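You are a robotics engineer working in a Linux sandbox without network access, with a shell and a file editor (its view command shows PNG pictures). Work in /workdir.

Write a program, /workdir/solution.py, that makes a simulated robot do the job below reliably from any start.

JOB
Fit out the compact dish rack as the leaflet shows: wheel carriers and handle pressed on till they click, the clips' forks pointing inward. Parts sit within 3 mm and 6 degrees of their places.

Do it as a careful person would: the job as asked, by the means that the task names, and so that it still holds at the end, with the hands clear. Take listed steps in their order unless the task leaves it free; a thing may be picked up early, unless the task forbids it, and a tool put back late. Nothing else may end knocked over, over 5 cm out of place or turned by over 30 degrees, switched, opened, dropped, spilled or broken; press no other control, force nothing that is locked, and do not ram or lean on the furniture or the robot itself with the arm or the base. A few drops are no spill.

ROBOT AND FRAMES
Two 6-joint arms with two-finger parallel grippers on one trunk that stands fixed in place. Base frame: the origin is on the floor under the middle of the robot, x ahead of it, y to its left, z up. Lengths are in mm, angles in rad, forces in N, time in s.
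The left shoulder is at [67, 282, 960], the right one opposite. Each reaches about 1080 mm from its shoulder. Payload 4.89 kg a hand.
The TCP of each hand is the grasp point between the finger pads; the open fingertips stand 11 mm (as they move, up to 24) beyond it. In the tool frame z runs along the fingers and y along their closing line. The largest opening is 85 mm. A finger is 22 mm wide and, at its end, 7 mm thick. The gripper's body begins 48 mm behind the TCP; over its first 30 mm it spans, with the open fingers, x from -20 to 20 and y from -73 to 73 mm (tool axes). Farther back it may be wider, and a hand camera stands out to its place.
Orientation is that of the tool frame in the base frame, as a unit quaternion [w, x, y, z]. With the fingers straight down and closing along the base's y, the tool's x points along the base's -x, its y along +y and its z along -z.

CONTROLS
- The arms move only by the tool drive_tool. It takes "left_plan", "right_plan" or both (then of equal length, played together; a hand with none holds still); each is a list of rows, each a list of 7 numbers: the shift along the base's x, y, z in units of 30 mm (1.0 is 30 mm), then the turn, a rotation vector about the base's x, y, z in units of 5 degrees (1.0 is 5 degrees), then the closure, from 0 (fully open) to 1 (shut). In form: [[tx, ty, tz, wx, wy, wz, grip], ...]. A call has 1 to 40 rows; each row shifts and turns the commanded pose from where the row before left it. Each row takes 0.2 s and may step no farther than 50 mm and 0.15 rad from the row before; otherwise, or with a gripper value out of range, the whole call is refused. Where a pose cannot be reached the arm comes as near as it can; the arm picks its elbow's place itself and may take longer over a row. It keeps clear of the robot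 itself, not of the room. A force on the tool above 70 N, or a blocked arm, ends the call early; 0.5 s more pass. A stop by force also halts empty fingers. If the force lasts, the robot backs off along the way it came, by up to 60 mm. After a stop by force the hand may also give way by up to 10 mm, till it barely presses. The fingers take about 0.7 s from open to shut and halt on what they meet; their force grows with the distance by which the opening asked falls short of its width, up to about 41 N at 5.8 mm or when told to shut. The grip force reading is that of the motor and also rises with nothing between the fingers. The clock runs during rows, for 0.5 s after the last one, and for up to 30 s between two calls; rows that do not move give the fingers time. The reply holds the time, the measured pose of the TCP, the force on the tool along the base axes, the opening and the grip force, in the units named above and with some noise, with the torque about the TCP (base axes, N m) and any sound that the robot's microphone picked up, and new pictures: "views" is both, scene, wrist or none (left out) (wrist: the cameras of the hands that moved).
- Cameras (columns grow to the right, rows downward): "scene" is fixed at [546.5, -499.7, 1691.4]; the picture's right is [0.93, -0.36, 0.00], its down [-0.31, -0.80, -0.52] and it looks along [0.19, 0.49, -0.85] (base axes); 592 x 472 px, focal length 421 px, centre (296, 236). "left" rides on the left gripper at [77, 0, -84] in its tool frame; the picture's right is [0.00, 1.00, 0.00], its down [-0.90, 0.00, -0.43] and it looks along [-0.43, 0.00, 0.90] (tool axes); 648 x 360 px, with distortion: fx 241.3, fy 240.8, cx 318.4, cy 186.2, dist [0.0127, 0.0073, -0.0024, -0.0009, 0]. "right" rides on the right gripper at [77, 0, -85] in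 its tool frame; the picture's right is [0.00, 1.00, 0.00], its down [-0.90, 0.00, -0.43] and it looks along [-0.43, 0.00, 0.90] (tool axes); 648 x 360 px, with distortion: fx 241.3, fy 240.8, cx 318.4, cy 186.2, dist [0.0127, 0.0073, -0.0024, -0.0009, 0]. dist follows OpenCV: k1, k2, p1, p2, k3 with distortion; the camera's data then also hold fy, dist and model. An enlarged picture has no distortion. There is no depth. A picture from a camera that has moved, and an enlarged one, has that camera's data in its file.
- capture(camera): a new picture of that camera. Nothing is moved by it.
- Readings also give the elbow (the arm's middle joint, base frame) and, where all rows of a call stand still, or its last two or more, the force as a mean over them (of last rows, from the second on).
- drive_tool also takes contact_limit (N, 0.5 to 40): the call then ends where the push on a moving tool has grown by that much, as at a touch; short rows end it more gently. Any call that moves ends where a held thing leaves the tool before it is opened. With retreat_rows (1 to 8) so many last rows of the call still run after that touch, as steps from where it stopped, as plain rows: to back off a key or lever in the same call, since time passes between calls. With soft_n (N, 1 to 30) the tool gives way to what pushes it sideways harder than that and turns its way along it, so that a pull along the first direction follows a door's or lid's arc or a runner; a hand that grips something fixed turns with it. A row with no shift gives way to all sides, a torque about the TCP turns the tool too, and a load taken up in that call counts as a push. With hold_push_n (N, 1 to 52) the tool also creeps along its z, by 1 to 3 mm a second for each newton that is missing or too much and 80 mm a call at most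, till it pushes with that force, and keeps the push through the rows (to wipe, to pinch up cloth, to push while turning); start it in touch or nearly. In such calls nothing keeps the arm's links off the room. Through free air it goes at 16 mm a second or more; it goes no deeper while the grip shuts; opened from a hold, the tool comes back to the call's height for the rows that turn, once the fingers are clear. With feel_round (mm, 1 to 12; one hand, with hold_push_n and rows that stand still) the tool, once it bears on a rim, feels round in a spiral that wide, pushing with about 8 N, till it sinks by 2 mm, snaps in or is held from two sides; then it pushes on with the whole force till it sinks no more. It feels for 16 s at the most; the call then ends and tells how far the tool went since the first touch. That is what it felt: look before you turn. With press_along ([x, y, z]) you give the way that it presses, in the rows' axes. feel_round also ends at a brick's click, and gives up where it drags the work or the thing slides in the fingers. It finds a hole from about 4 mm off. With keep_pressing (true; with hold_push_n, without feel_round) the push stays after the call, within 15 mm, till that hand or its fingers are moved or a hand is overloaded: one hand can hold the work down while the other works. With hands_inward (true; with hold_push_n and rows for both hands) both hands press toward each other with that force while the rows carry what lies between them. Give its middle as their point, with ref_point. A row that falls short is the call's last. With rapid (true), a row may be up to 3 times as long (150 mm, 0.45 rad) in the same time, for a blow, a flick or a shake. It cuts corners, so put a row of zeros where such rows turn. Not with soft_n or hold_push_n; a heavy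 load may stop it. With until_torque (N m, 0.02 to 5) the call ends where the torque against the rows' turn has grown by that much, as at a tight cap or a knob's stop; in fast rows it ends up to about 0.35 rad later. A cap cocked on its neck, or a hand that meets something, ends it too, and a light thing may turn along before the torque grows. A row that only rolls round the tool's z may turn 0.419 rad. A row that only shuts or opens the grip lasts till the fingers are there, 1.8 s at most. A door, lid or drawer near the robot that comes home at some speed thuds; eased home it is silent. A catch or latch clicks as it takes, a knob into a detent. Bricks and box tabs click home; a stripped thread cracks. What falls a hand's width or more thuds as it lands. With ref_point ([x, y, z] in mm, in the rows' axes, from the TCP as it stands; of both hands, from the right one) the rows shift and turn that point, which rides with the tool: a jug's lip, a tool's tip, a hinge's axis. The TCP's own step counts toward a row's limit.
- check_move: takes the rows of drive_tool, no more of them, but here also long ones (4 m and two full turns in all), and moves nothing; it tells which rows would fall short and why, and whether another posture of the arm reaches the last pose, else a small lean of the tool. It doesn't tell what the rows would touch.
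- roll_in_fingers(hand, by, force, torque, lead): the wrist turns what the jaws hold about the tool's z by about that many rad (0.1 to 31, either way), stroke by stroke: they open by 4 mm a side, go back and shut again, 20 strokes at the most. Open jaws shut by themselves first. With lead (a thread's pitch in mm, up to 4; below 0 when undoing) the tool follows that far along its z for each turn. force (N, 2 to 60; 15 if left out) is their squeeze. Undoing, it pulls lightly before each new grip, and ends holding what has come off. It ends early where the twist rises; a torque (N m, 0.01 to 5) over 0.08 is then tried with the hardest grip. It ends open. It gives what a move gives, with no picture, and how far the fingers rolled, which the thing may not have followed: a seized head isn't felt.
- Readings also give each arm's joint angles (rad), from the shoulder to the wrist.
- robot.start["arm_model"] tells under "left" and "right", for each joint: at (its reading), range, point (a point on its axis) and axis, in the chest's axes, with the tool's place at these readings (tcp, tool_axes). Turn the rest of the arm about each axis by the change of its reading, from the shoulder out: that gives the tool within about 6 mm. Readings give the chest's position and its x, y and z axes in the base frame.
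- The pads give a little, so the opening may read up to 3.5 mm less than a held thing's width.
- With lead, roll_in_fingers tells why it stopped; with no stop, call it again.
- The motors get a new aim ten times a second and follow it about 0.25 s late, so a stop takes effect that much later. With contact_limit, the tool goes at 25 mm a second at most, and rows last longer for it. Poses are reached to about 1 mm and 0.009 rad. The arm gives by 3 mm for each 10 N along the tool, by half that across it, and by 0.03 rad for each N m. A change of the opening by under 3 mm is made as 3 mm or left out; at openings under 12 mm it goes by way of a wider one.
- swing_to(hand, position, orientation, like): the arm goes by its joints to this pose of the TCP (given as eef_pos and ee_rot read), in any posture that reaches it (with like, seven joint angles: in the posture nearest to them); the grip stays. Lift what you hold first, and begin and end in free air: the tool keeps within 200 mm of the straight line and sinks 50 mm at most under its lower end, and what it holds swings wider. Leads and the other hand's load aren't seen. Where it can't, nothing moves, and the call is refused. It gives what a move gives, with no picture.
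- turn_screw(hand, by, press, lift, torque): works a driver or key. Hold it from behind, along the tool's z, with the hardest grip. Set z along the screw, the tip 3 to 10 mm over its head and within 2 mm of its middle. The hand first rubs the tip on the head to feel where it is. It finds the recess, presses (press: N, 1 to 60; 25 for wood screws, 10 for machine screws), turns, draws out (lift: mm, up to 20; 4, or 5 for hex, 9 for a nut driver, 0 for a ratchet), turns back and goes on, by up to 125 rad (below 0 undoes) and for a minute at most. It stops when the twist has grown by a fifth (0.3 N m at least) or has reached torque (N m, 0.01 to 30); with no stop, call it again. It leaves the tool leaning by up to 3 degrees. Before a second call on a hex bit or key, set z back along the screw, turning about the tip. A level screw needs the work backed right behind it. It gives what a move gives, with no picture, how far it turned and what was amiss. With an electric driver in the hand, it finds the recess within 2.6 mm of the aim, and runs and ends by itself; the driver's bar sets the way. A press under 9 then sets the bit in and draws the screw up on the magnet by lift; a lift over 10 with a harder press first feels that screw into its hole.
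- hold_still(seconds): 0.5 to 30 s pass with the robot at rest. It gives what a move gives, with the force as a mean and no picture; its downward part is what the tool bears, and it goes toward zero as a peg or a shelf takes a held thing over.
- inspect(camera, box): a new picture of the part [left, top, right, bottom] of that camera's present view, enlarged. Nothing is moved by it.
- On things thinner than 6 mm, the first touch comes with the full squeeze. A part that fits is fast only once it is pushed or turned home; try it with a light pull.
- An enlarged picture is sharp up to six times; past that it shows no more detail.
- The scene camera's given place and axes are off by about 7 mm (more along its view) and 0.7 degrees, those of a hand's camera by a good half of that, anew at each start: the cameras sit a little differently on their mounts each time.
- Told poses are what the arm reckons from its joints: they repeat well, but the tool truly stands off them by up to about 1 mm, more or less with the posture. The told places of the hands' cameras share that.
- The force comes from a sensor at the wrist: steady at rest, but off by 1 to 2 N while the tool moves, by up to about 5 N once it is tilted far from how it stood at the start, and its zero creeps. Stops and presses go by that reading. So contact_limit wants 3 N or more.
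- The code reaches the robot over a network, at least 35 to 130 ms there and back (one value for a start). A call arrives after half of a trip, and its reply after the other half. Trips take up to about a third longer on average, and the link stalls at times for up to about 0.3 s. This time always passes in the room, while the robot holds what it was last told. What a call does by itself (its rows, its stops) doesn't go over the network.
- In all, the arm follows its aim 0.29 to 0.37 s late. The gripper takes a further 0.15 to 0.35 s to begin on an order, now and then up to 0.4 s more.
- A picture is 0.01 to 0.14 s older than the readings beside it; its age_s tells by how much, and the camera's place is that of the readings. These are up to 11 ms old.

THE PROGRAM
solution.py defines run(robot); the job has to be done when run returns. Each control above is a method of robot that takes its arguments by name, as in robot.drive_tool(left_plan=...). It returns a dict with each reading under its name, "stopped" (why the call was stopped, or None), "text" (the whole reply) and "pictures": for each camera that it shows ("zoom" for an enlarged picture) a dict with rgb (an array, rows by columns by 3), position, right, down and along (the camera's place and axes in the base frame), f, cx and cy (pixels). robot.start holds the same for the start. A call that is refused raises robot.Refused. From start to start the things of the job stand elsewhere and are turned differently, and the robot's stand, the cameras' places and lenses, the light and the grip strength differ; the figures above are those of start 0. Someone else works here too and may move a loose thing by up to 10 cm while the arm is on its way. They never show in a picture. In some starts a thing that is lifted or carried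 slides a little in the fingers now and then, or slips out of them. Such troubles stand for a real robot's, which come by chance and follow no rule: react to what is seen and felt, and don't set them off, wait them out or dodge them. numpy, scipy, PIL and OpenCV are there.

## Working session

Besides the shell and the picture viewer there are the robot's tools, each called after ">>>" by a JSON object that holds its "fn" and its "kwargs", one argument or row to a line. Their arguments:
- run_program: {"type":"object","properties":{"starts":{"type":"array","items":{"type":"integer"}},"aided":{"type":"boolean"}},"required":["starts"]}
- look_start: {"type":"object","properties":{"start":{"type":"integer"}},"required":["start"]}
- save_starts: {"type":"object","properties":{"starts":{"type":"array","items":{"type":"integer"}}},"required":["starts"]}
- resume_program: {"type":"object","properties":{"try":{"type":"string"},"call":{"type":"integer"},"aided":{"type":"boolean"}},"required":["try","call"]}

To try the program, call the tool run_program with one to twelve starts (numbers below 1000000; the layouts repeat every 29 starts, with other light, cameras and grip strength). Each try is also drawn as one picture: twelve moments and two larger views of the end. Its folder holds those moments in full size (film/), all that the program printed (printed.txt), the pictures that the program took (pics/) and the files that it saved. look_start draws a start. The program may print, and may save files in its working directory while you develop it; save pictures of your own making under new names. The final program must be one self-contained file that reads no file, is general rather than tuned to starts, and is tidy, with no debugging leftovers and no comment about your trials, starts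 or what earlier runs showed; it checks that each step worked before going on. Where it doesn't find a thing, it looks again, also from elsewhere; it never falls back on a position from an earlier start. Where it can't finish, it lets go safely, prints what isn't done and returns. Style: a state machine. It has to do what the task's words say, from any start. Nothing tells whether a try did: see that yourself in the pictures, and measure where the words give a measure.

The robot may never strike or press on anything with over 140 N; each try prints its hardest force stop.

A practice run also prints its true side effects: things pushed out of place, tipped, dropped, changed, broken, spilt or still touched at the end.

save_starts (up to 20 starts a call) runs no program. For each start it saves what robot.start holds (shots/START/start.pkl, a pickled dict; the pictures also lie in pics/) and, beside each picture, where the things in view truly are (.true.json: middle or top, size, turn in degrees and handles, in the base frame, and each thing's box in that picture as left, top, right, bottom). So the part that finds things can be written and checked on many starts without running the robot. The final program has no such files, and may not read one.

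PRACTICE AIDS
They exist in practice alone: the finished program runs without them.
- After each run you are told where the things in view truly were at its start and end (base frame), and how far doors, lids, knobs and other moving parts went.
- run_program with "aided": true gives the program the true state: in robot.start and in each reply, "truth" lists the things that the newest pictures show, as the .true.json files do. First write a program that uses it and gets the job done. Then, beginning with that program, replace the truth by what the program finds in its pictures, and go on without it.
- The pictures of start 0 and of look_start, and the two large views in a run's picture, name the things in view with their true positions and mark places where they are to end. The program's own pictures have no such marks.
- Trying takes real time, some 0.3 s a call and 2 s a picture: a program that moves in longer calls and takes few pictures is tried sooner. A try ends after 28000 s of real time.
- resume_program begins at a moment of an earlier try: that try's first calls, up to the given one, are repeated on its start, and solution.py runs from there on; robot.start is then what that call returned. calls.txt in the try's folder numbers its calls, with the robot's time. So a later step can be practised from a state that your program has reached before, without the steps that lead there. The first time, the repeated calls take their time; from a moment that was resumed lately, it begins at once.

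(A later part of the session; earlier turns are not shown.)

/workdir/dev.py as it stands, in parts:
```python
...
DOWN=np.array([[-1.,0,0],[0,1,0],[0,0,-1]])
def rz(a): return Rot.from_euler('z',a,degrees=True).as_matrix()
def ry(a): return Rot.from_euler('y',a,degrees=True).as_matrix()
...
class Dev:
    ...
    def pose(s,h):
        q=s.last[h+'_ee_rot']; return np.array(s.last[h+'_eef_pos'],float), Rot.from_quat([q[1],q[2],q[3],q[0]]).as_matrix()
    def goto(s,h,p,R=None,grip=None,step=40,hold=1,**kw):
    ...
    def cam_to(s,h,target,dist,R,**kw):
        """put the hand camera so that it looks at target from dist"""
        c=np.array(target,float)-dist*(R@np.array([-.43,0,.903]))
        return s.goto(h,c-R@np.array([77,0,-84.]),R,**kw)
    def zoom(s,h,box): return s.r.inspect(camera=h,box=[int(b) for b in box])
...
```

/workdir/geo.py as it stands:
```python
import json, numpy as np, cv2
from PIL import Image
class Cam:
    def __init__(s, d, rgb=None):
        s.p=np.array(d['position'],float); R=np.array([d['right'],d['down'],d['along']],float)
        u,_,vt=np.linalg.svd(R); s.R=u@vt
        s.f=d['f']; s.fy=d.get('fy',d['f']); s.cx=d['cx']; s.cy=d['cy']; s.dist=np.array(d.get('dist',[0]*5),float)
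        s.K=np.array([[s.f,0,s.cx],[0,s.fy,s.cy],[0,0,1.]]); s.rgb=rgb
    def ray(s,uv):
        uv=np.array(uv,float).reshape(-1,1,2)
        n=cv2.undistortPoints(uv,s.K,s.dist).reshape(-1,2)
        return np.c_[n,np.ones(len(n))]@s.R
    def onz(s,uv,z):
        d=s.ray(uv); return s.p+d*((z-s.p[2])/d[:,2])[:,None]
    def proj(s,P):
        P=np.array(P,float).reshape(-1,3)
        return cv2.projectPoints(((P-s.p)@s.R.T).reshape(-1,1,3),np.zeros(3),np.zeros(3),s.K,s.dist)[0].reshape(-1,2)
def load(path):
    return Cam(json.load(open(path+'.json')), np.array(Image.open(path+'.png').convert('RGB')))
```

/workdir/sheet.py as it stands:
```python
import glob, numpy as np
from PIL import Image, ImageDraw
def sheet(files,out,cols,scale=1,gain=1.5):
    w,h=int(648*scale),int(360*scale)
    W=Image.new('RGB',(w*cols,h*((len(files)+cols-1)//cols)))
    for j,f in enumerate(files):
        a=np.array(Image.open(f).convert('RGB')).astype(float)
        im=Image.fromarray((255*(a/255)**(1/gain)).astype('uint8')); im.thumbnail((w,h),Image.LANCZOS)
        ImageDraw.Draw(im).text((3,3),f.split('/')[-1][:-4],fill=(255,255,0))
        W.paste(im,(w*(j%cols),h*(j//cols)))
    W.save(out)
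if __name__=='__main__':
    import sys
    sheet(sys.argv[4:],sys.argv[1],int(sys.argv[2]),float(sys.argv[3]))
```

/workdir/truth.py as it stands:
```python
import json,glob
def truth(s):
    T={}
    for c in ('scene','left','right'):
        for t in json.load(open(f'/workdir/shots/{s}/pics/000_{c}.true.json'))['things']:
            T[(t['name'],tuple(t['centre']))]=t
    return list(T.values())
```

View /workdir/pics/a.png

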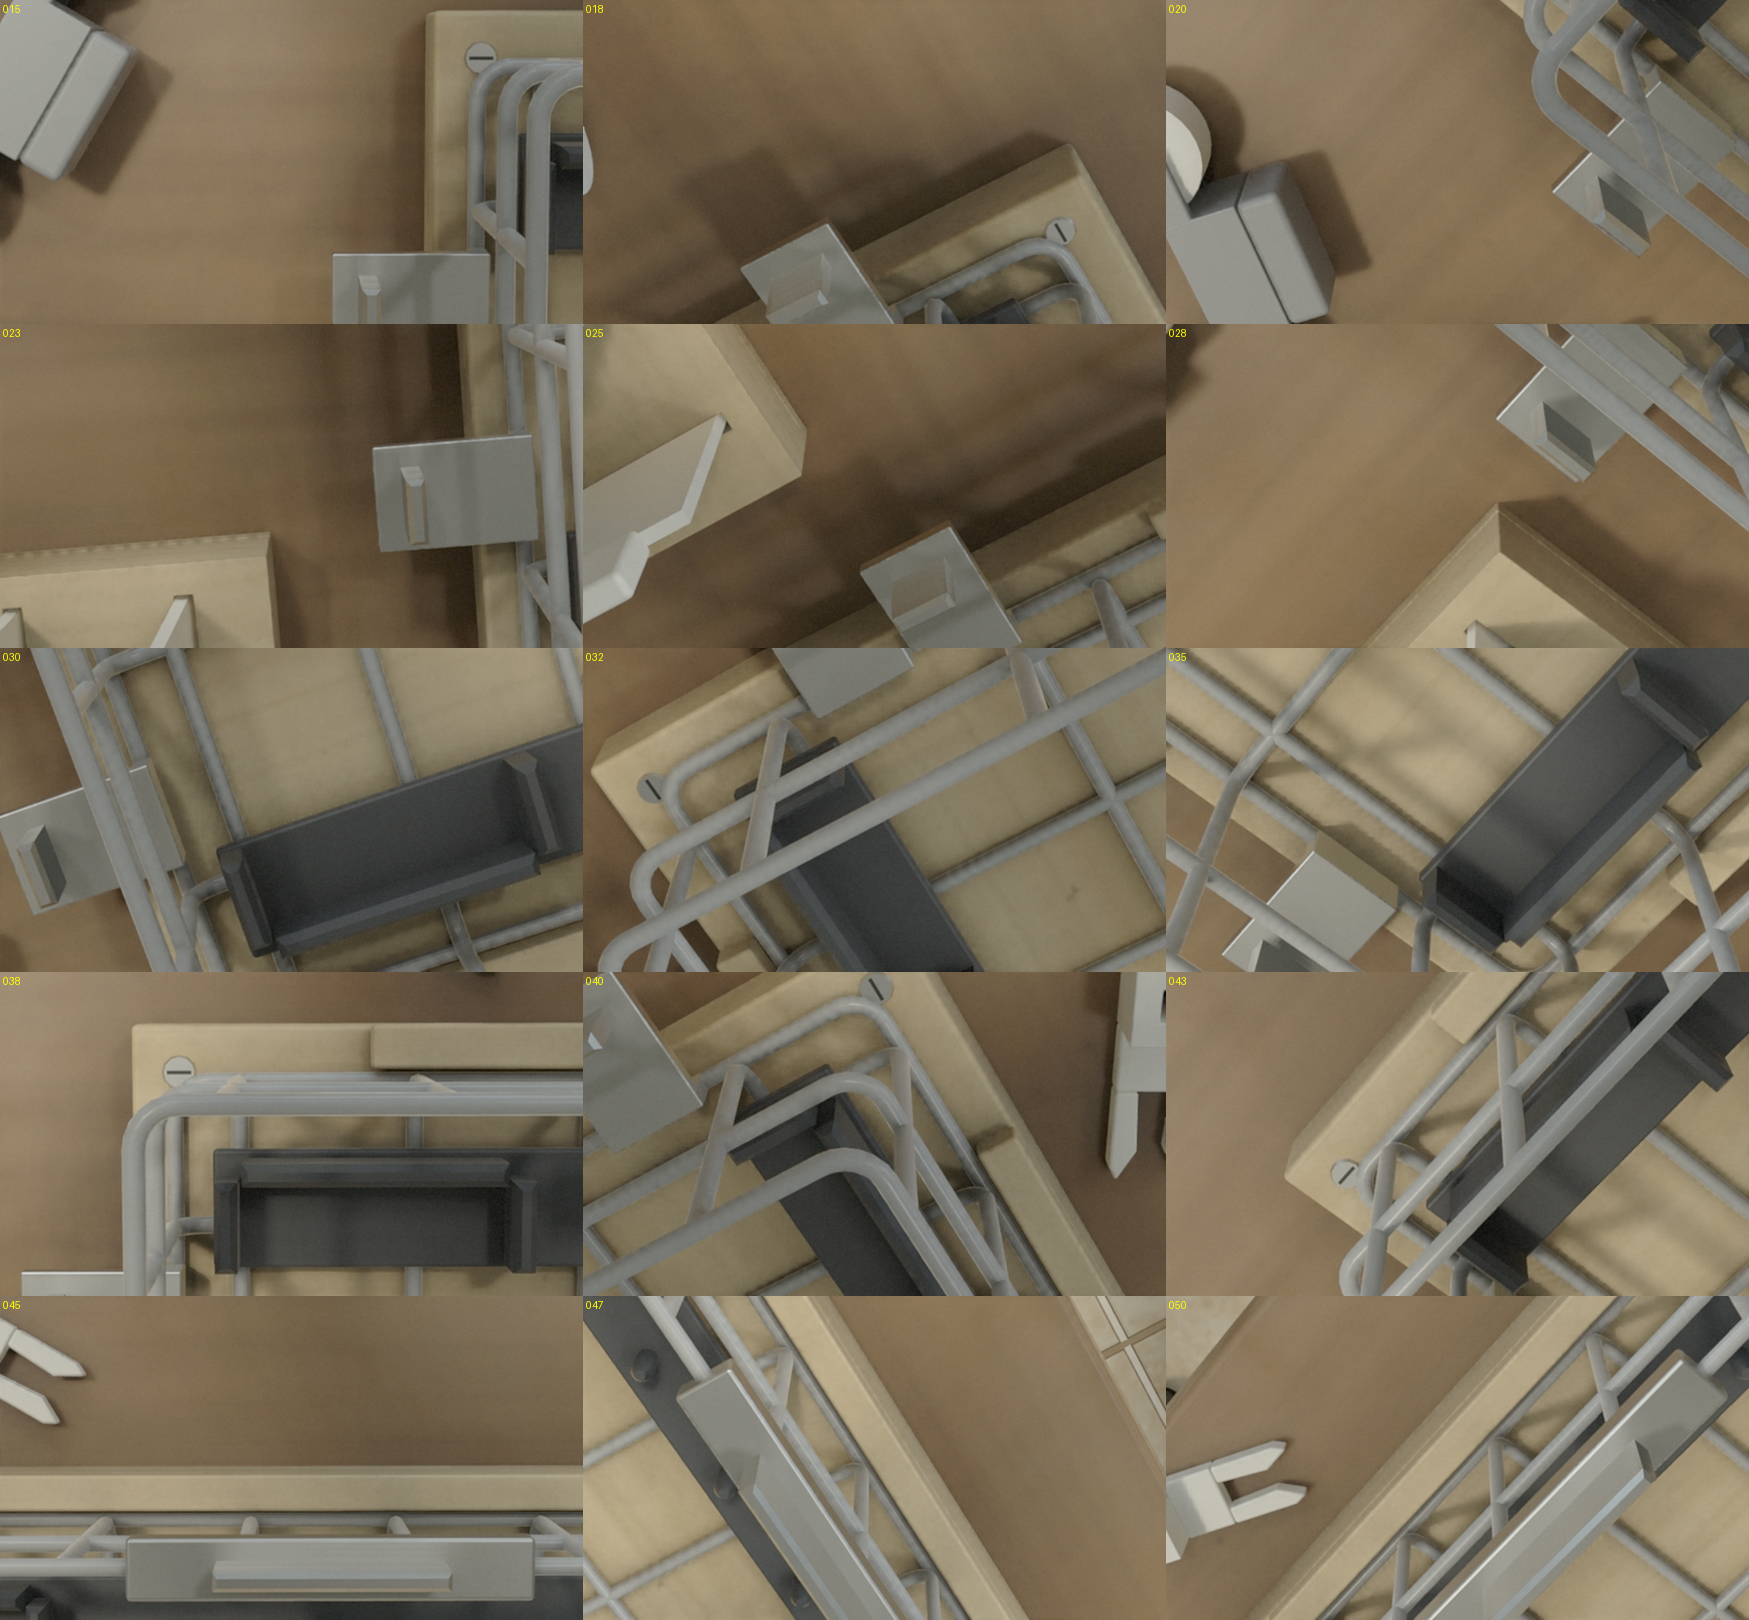

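View /workdir/pics/b.png

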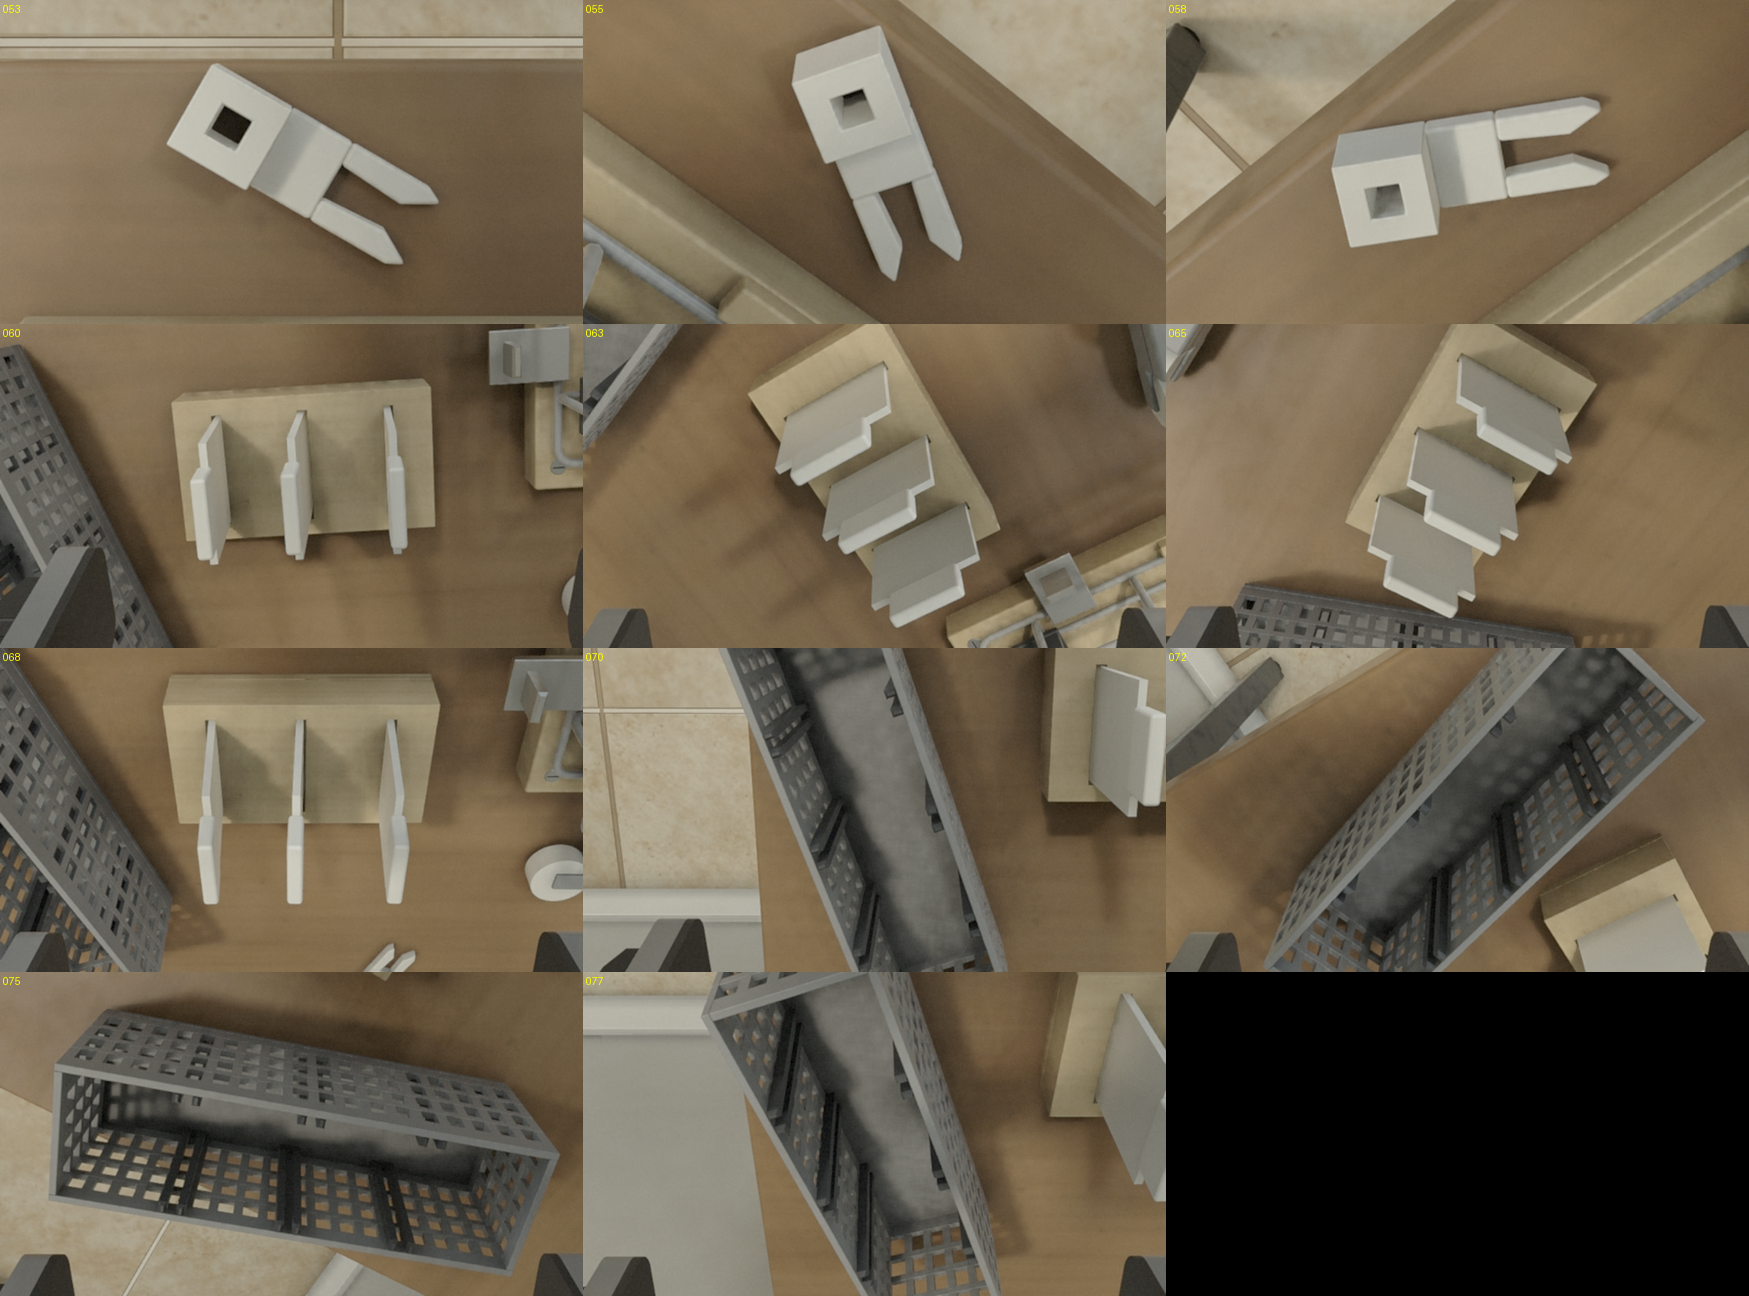

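View /workdir/pics/c.png

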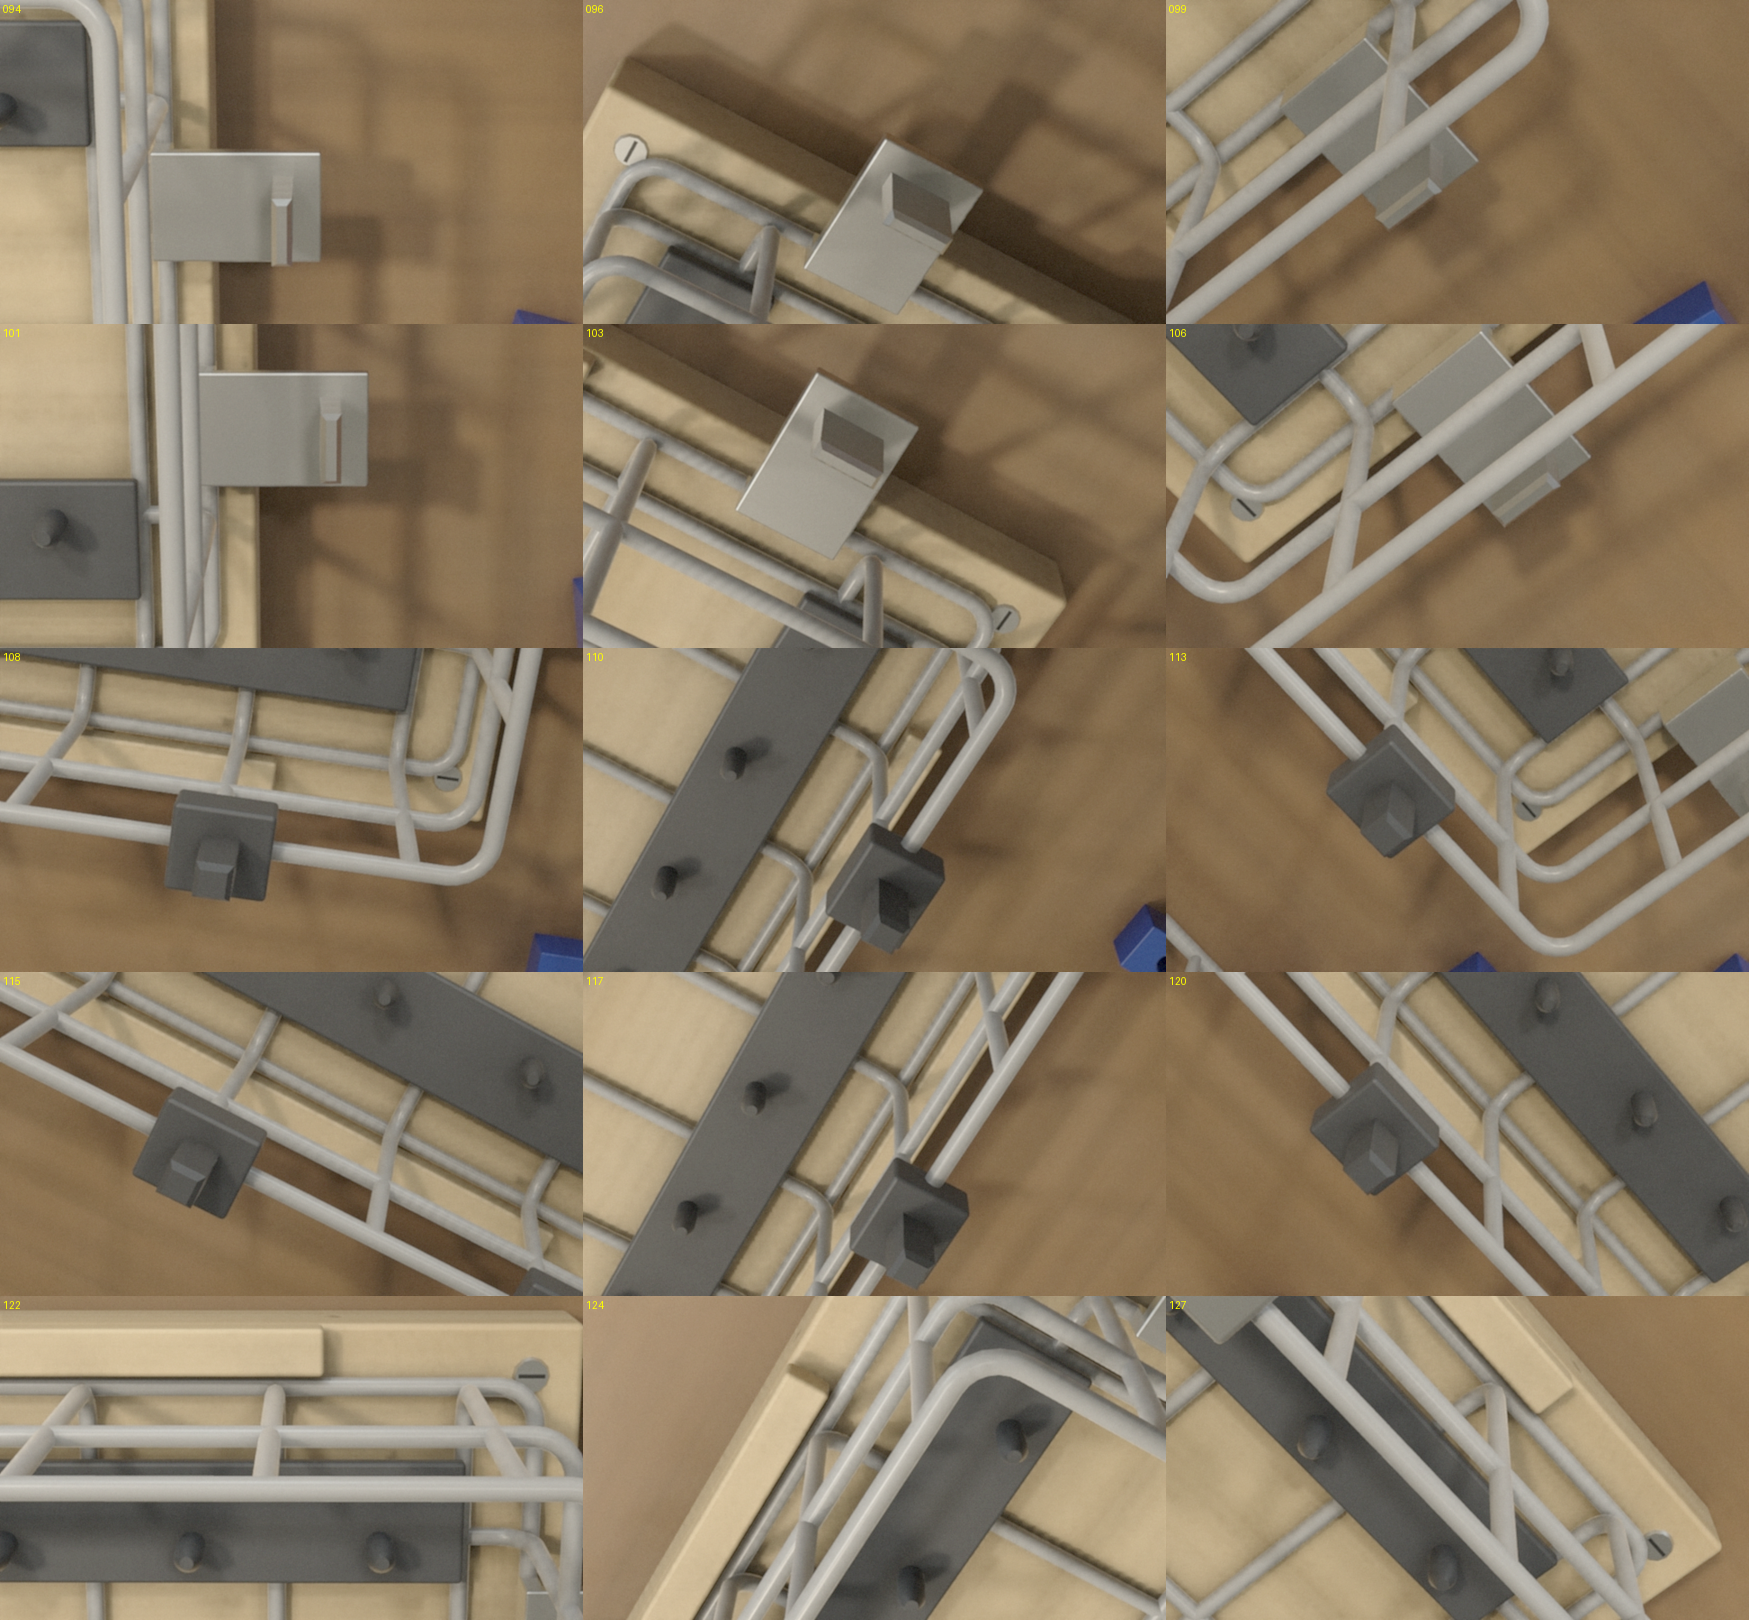

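View /workdir/pics/d.png

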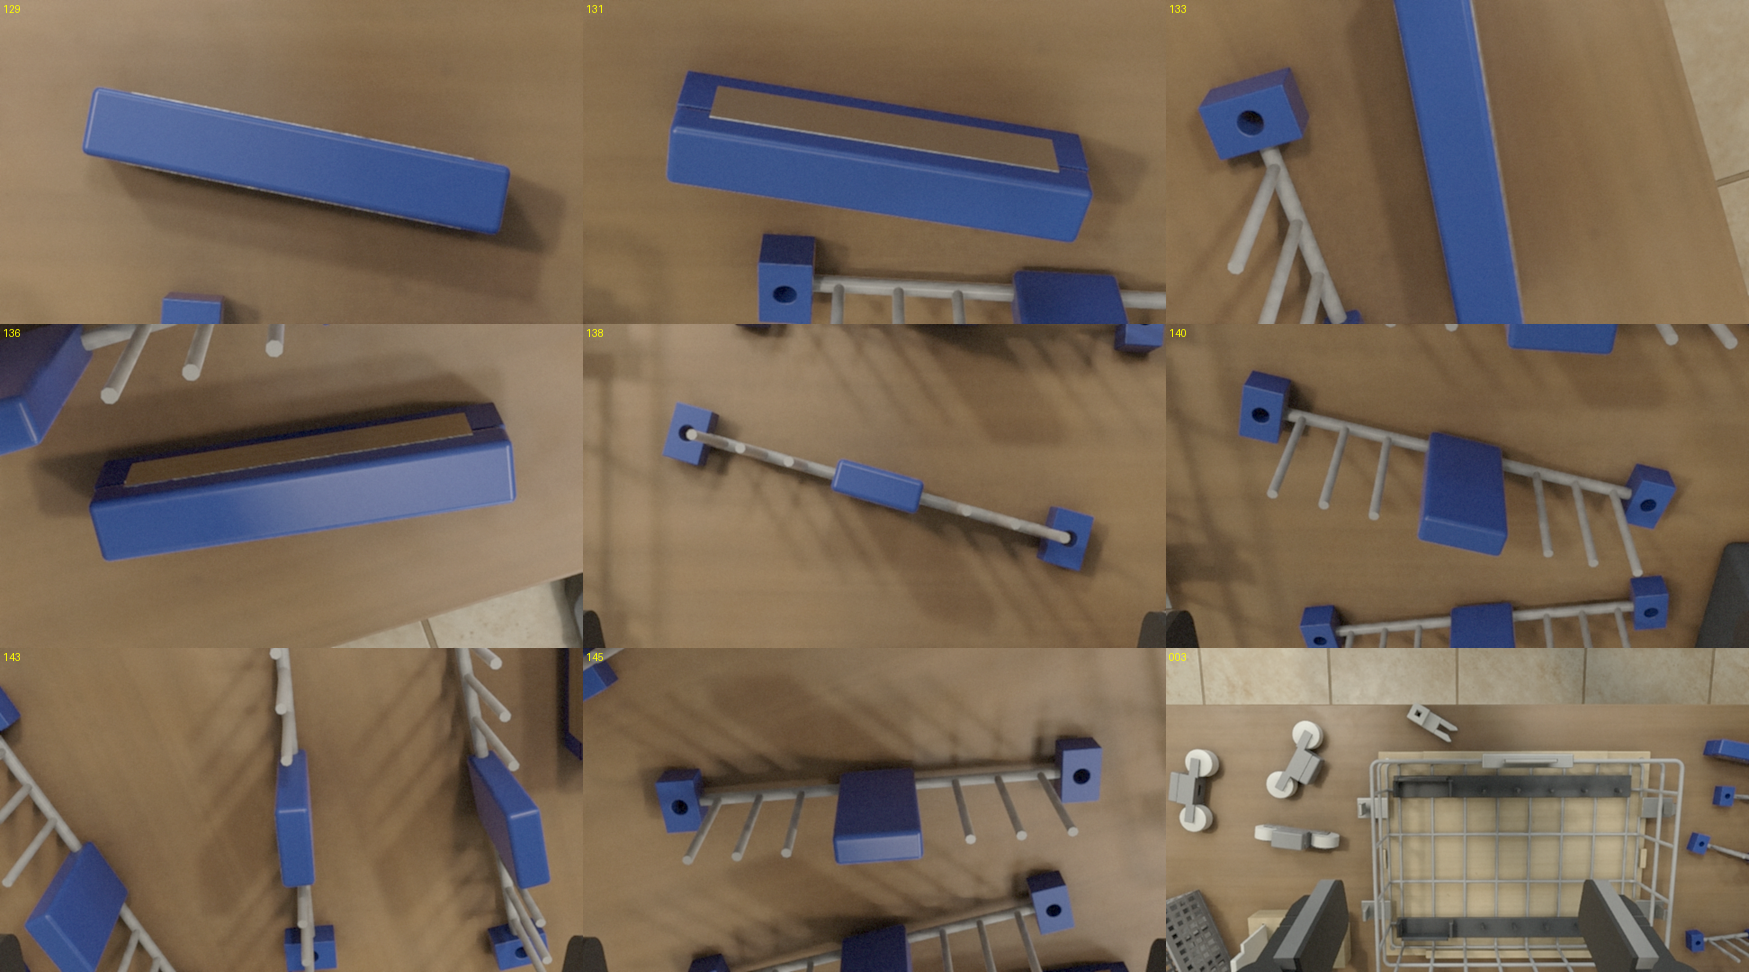

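```bash
cd /workdir
python3 - <<'EOF'
import pickle, numpy as np
from scipy.spatial.transform import Rotation as Rot
np.set_printoptions(precision=3,suppress=True,linewidth=200)
for s in range(0,20,2):
    d=pickle.load(open(f'shots/{s}/start.pkl','rb'))
    for h in ('left','right'):
        q=d[h+'_ee_rot']; R=Rot.from_quat([q[1],q[2],q[3],q[0]]).as_matrix(); p=np.array(d[h+'_eef_pos'])
        c=d['pictures'][h]; Rc=np.array([c['right'],c['down'],c['along']]).T
        m=d['arm_model'][h]
        Rm=np.array(m['tool_axes']).T
        print(s,h,R.T@(c['position']-p), Rot.from_matrix(R.T@Rc).as_euler('zyx',degrees=True), c['f'],c['fy'],c['cx'],c['cy'],c['dist'][:2], m['point'][0], d['chest position'], d['pictures'][h]['rgb'].shape)
EOF
grep -n "" runs/006_start0/calls.txt | sed -n 85,95p
```

```text
0 left [ 77.2  -0.5 -84.1] [ 90.097 -25.491   0.046] 241.3 240.8 318.4 186.2 [0.013 0.007] [60.0, 420.0, 0.0] [-0.0, 0.1, 960.1] (360, 648, 3)
0 right [ 77.035   0.913 -83.552] [ 90.049 -25.487   0.067] 241.3 240.8 318.4 186.2 [0.013 0.007] [60.0, -420.0, 0.0] [-0.0, 0.1, 960.1] (360, 648, 3)
2 left [ 76.031  -0.304 -84.152] [ 89.885 -25.523  -0.054] 241.3 240.8 318.4 186.2 [0.013 0.007] [60.0, 420.0, 0.0] [0.1, 0.1, 960.1] (360, 648, 3)
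2 right [ 77.4  -0.6 -83.5] [ 90.    -25.543   0.012] 241.3 240.8 318.4 186.2 [0.013 0.007] [60.0, -420.0, 0.0] [0.1, 0.1, 960.1] (360, 648, 3)
4 left [ 76.3   0.7 -84.2] [ 90.067 -25.53    0.032] 241.3 240.8 318.4 186.2 [0.013 0.007] [60.0, 420.0, 0.0] [-0.1, -0.0, 960.0] (360, 648, 3)
4 right [ 76.167  -0.733 -83.649] [ 90.065 -25.552   0.069] 241.3 240.8 318.4 186.2 [0.013 0.007] [60.0, -420.0, 0.0] [-0.1, -0.0, 960.0] (360, 648, 3)
6 left [ 76.002   0.848 -84.3  ] [ 89.806 -25.486  -0.125] 241.3 240.8 318.4 186.2 [0.013 0.007] [60.0, 420.0, 0.0] [-0.0, 0.0, 960.2] (360, 648, 3)
6 right [ 76.533  -0.9   -83.753] [ 89.863 -25.43   -0.09 ] 241.3 240.8 318.4 186.2 [0.013 0.007] [60.0, -420.0, 0.0] [-0.0, 0.0, 960.2] (360, 648, 3)
8 left [ 77.3  -0.8 -84.1] [ 90.088 -25.466   0.056] 241.3 240.8 318.4 186.2 [0.013 0.007] [60.0, 420.0, 0.0] [0.0, 0.0, 959.9] (360, 648, 3)
8 right [ 77.7   0.8 -83.7] [ 90.082 -25.486   0.031] 241.3 240.8 318.4 186.2 [0.013 0.007] [60.0, -420.0, 0.0] [0.0, 0.0, 959.9] (360, 648, 3)
10 left [ 77.5  -0.5 -84.4] [ 89.987 -25.463   0.051] 241.3 240.8 318.4 186.2 [0.013 0.007] [60.0, 420.0, 0.0] [0.1, -0.0, 959.9] (360, 648, 3)
10 right [ 77.201   0.546 -84.1  ] [ 89.873 -25.448  -0.069] 241.3 240.8 318.4 186.2 [0.013 0.007] [60.0, -420.0, 0.0] [0.1, -0.0, 959.9] (360, 648, 3)
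12 left [ 76.7   0.9 -84.2] [ 89.977 -25.544   0.023] 241.3 240.8 318.4 186.2 [0.013 0.007] [60.0, 420.0, 0.0] [0.0, 0.0, 959.9] (360, 648, 3)
12 right [ 76.7  -0.6 -83.9] [ 89.911 -25.512   0.019] 241.3 240.8 318.4 186.2 [0.013 0.007] [60.0, -420.0, 0.0] [0.0, 0.0, 959.9] (360, 648, 3)
14 left [ 76.7   1.  -84.1] [ 90.016 -25.525  -0.047] 241.3 240.8 318.4 186.2 [0.013 0.007] [60.0, 420.0, 0.0] [0.0, 0.0, 960.0] (360, 648, 3)
14 right [ 75.966  -0.584 -83.649] [ 90.021 -25.501   0.006] 241.3 240.8 318.4 186.2 [0.013 0.007] [60.0, -420.0, 0.0] [0.0, 0.0, 960.0] (360, 648, 3)
16 left [ 76.369  -0.322 -84.547] [ 89.905 -25.457  -0.189] 241.3 240.8 318.4 186.2 [0.013 0.007] [60.0, 420.0, 0.0] [-0.0, -0.0, 960.0] (360, 648, 3)
16 right [ 77.331  -0.542 -83.756] [ 89.88  -25.404  -0.181] 241.3 240.8 318.4 186.2 [0.013 0.007] [60.0, -420.0, 0.0] [-0.0, -0.0, 960.0] (360, 648, 3)
18 left [ 77.    0.4 -84.1] [ 90.12  -25.527   0.066] 241.3 240.8 318.4 186.2 [0.013 0.007] [60.0, 420.0, 0.0] [-0.0, -0.2, 960.1] (360, 648, 3)
18 right [ 76.1  -0.1 -84.1] [ 90.102 -25.519   0.026] 241.3 240.8 318.4 186.2 [0.013 0.007] [60.0, -420.0, 0.0] [-0.0, -0.2, 960.1] (360, 648, 3)
85:85 124.1 s drive_tool
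86:86 124.2 s inspect
87:87 126.1 s drive_tool
88:88 126.1 s inspect
89:89 128.8 s drive_tool
90:90 128.9 s inspect
91:91 132.7 s drive_tool
92:92 132.8 s inspect
93:93 134.2 s drive_tool
94:94 134.3 s inspect
95:95 137.7 s drive_tool
```

```bash
cd /workdir; cat > ortho.py <<'EOF'
from geo import *
def ortho(c,z,x0,x1,y0,y1,res):
    """rows: x growing downward, cols: y growing right"""
    xs=np.arange(x0,x1,res); ys=np.arange(y0,y1,res)
    X,Y=np.meshgrid(xs,ys,indexing='ij')
    P=np.stack([X,Y,np.full_like(X,z)],-1).reshape(-1,3)
    q=(P-c.p)@c.R.T; u=c.f*q[:,0]/q[:,2]+c.cx; v=c.fy*q[:,1]/q[:,2]+c.cy
    return cv2.remap(c.rgb,u.reshape(X.shape).astype('f4'),v.reshape(X.shape).astype('f4'),cv2.INTER_LINEAR)
EOF
python3 sheet.py pics/a.png 2 1.4 runs/006_start0/pics/{006,008,081,084}_zoom.png
```

```text
(no output)
```

```bash
cd /workdir; cat >> dev.py <<'EOF'
import pickle, atexit
class Rec:
    """dev: records replies"""
    def __init__(s,robot):
        s._r=robot; s.start=robot.start; s.Refused=robot.Refused; s.log=[('start',{},dict(robot.start))]
    def __getattr__(s,n):
        f=getattr(s._r,n)
        def g(**kw):
            r=f(**kw); s.log.append((n,kw,dict(r))); return r
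        return g
    def save(s): pickle.dump(s.log,open('log.pkl','wb'))
EOF
cat > e1.py <<'EOF'
def run(robot):
    robot=Rec(robot)
    D=Dev(robot)
    np.set_printoptions(precision=2,suppress=True,linewidth=200)
    h='right'
    def show(tag,r):
        D.last.update(r); p,R=D.pose(h)
        c=robot.capture(camera=h)['pictures'][h] if tag.endswith('c') else None
        print(tag,r['time'],p,np.degrees(Rot.from_matrix(R@DOWN.T).as_rotvec()),r[h+'_wrist_force'], (c['position'],c['right'],c['along']) if c else '')
    D.goto(h,[700,-250,950],DOWN)
    for i in range(3): show('hold',robot.hold_still(seconds=1))
    for i in range(5): show('zero c',robot.drive_tool(right_plan=[[0]*7]))
    for i in range(6): show('x+.3',robot.drive_tool(right_plan=[[.01,0,0,0,0,0,0]]))
    for i in range(6): show('z-5',robot.drive_tool(right_plan=[[0,0,-1/6,0,0,0,0]]))
    for i in range(4): show('z+5 cl',robot.drive_tool(right_plan=[[0,0,1/6,0,0,0,0]],contact_limit=5))
    for i in range(4): show('rz.2',robot.drive_tool(right_plan=[[0,0,0,0,0,.04,0]]))
    for i in range(4):
        show('y+40',robot.drive_tool(right_plan=[[0,4/3*(-1)**i,0,0,0,0,0]])); show('hold',robot.hold_still(seconds=1))
    r=robot.check_move(right_plan=[[15,0,0,0,0,0,0]]); print(r)
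    # hand pictures: right hand hangs, left camera looks at it from the side
    D.goto('left',[650,300,1100],DOWN)
    D.goto(h,[650,-130,1050],DOWN)
    R=rz(-90)@ry(-64.5)@DOWN
    R=rz(-55)@ry(-50)@DOWN
    for yaw in (-55,35):
        D.goto(h,[750,-130,1050],rz(yaw)@DOWN)
        D.cam_to('left',[750,-130,1100],380,R)
        for g in ((0,.3,.5,.7,.85,1) if yaw==-55 else (0,1)):
            D.goto(h,[750,-130,1050],rz(yaw)@DOWN,grip=g,hold=5)
            D.zoom('left',[200,110,440,245])
        D.zoom('left',[100,60,548,308])
    robot.save()
EOF
cat dev.py e1.py > solution.py
```

```text
(no output)
```

>>> {"fn": "run_program", "kwargs": {
  "starts": [0]
}}

```text
start 0: the program ran to its end; ended at 69 s after 67 calls; force stops 0; side effects: none; picture: runs/007_start0/film.png
truly, at the start (base frame, mm): tine row middle [704.0, 398.0, 772.0], turned -4.0 degrees; tine row middle [782.0, 368.0, 772.0], turned 165.0 degrees; tine row middle [1006.0, 211.0, 772.0], turned -3.0 degrees; tine row middle [882.0, 378.0, 772.0], turned 7.0 degrees; tine row middle [955.0, 326.0, 772.0], turned 179.0 degrees; narrow cutlery basket middle [921.0, -364.0, 777.0], turned 109.0 degrees; basket divider middle [885.0, -192.0, 791.0], turned 0.0 degrees; basket divider middle [885.0, -232.0, 791.0], turned 0.0 degrees; basket divider middle [885.0, -269.0, 791.0], turned 0.0 degrees; stem glass clip middle [609.0, -54.0, 749.0], turned 150.0 degrees; stem glass clip middle [1074.0, -176.0, 749.0], turned -117.0 degrees; wheel carrier middle [657.0, -219.0, 750.0], turned -121.0 degrees; wheel carrier middle [690.0, -354.0, 750.0], turned 78.0 degrees; wheel carrier middle [966.0, -50.0, 750.0], turned -2.0 degrees; wheel carrier middle [748.0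, -226.0, 763.0], turned -8.0 degrees; rack handle middle [649.0, 342.0, 754.0], turned -101.0 degrees
truly, at the end (base frame, mm): tine row middle [704.0, 398.0, 772.0], turned -4.0 degrees; tine row middle [782.0, 368.0, 772.0], turned 165.0 degrees; tine row middle [1006.0, 211.0, 772.0], turned -3.0 degrees; tine row middle [882.0, 378.0, 772.0], turned 7.0 degrees; tine row middle [955.0, 326.0, 772.0], turned 179.0 degrees; narrow cutlery basket middle [921.0, -364.0, 777.0], turned 109.0 degrees; basket divider middle [885.0, -192.0, 791.0], turned 0.0 degrees; basket divider middle [885.0, -232.0, 791.0], turned 0.0 degrees; basket divider middle [885.0, -269.0, 791.0], turned 0.0 degrees; stem glass clip middle [609.0, -54.0, 749.0], turned 150.0 degrees; stem glass clip middle [1074.0, -176.0, 749.0], turned -117.0 degrees; wheel carrier middle [657.0, -219.0, 750.0], turned -121.0 degrees; wheel carrier middle [690.0, -354.0, 750.0], turned 78.0 degrees; wheel carrier middle [966.0, -50.0, 750.0], turned -2.0 degrees; wheel carrier middle [748.0, -226.0, 763.0], turned -8.0 degrees; rack handle middle [649.0, 342.0, 754.0], turned -101.0 degrees
.5  940.1] [ 0.   -0.11  0.92] [0.3, -0.3, -0.4] 
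y+40 30.6 [ 702.4 -209.3  939.7] [-0.11 -0.11  0.92] [0.5, -0.3, -0.6] 
hold 32.2 [ 701.4 -209.9  940.1] [ 0.   -0.11  0.92] [0.3, -0.6, 0.2] 
y+40 33.1 [ 702.  -249.9  940.1] [ 0.11 -0.23  0.92] [0.3, 0.0, -0.3] 
hold 34.7 [ 702.1 -249.8  940.1] [ 0.   -0.11  0.92] [0.2, 0.4, -0.6] 
y+40 35.6 [ 701.9 -209.6  939.7] [-0.11 -0.11  0.92] [0.2, -0.3, -0.1] 
hold 37.3 [ 701.9 -209.9  939.8] [ 0.11 -0.11  0.92] [0.0, -0.4, -0.1] 
y+40 38.2 [ 702.1 -249.4  940. ] [ 0.23 -0.23  0.92] [-0.2, 0.5, 0.1] 
hold 39.8 [ 702.  -249.1  940. ] [ 0.   -0.11  0.92] [-0.1, 0.5, 0.0] 
{'stopped': None, 'text': 'right hand would fall short: row 1 (row 1: joint 3 at its end (1 is at the shoulder); short by 212.0 mm and 0.0 rad; no clear posture reaches the last pose from here)', 'right hand would fall short': 'row 1 (row 1: joint 3 at its end (1 is at the shoulder); short by 212.0 mm and 0.0 rad; no clear posture reaches the last pose from here)', 'pictures': {}}
goto left [ 650  300 1100] err [-0.4 -0.4  0.5] [0. 0. 0.] None F [-0.5, -0.4, -0.1] w 85.2 t 41.4
goto right [ 650 -130 1050] err [-0.2  0.4  0.2] [0.   0.23 0.23] None F [0.1, -0.2, -0.4] w 85.2 t 43.3
goto right [ 750 -130 1050] err [ 0.4 -1.1 -0.1] [ 0.    0.26 -0.28] None F [-0.2, 0.1, -0.3] w 85.2 t 45.5
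goto left [ 604.3   78.1 1200.4] err [-1.2 -0.4 -0.3] [ 0.03 -0.03 -0.03] None F [0.6, -0.1, 0.8] w 85.2 t 48.5
goto right [ 750 -130 1050] err [-0.4  0.4  0. ] [-0.16 -0.31 -0.18] None F [0.1, -0.2, -0.1] w 85.2 t 50.4
goto right [ 750 -130 1050] err [ 0.3 -0.3 -0.1] [0.   0.26 0.33] None F [0.5, -0.1, -0.4] w 59.2 t 52.3
goto right [ 750 -130 1050] err [ 0.3 -0.3 -0.2] [ 0.    0.26 -0.18] None F [0.1, -0.2, -0.1] w 42.0 t 54.3
goto right [ 750 -130 1050] err [-0.2  0.2 -0.3] [-0.16 -0.31 -0.18] None F [-0.3, -0.4, -0.7] w 25.2 t 56.3
goto right [ 750 -130 1050] err [-0.2  0.   0.8] [0.41 0.04 0.33] None F [0.0, 0.1, -0.4] w 13.3 t 58.3
goto right [ 750 -130 1050] err [-0.4  0.1 -0.2] [-0.16 -0.31 -0.18] None F [0.2, -0.4, -0.3] w 0.0 t 60.3
goto right [ 750 -130 1050] err [ 0.1 -0.1 -0.2] [ 0.    0.   -0.09] None F [0.5, 0.0, -0.2] w 0.0 t 63.8
goto left [ 604.3   78.1 1200.4] err [ 0.4  0.5 -0.2] [-0.01 -0.    0.06] None F [1.1, -0.2, 1.0] w 85.2 t 64.9
goto right [ 750 -130 1050] err [ 0.1 -0.1 -0.2] [ 0.    0.   -0.09] None F [0.3, -0.2, -0.1] w 85.2 t 66.8
goto right [ 750 -130 1050] err [ 0.1 -0.1 -0.2] [0.   0.   0.17] None F [0.2, -0.1, -0.6] w 0.0 t 68.8
```

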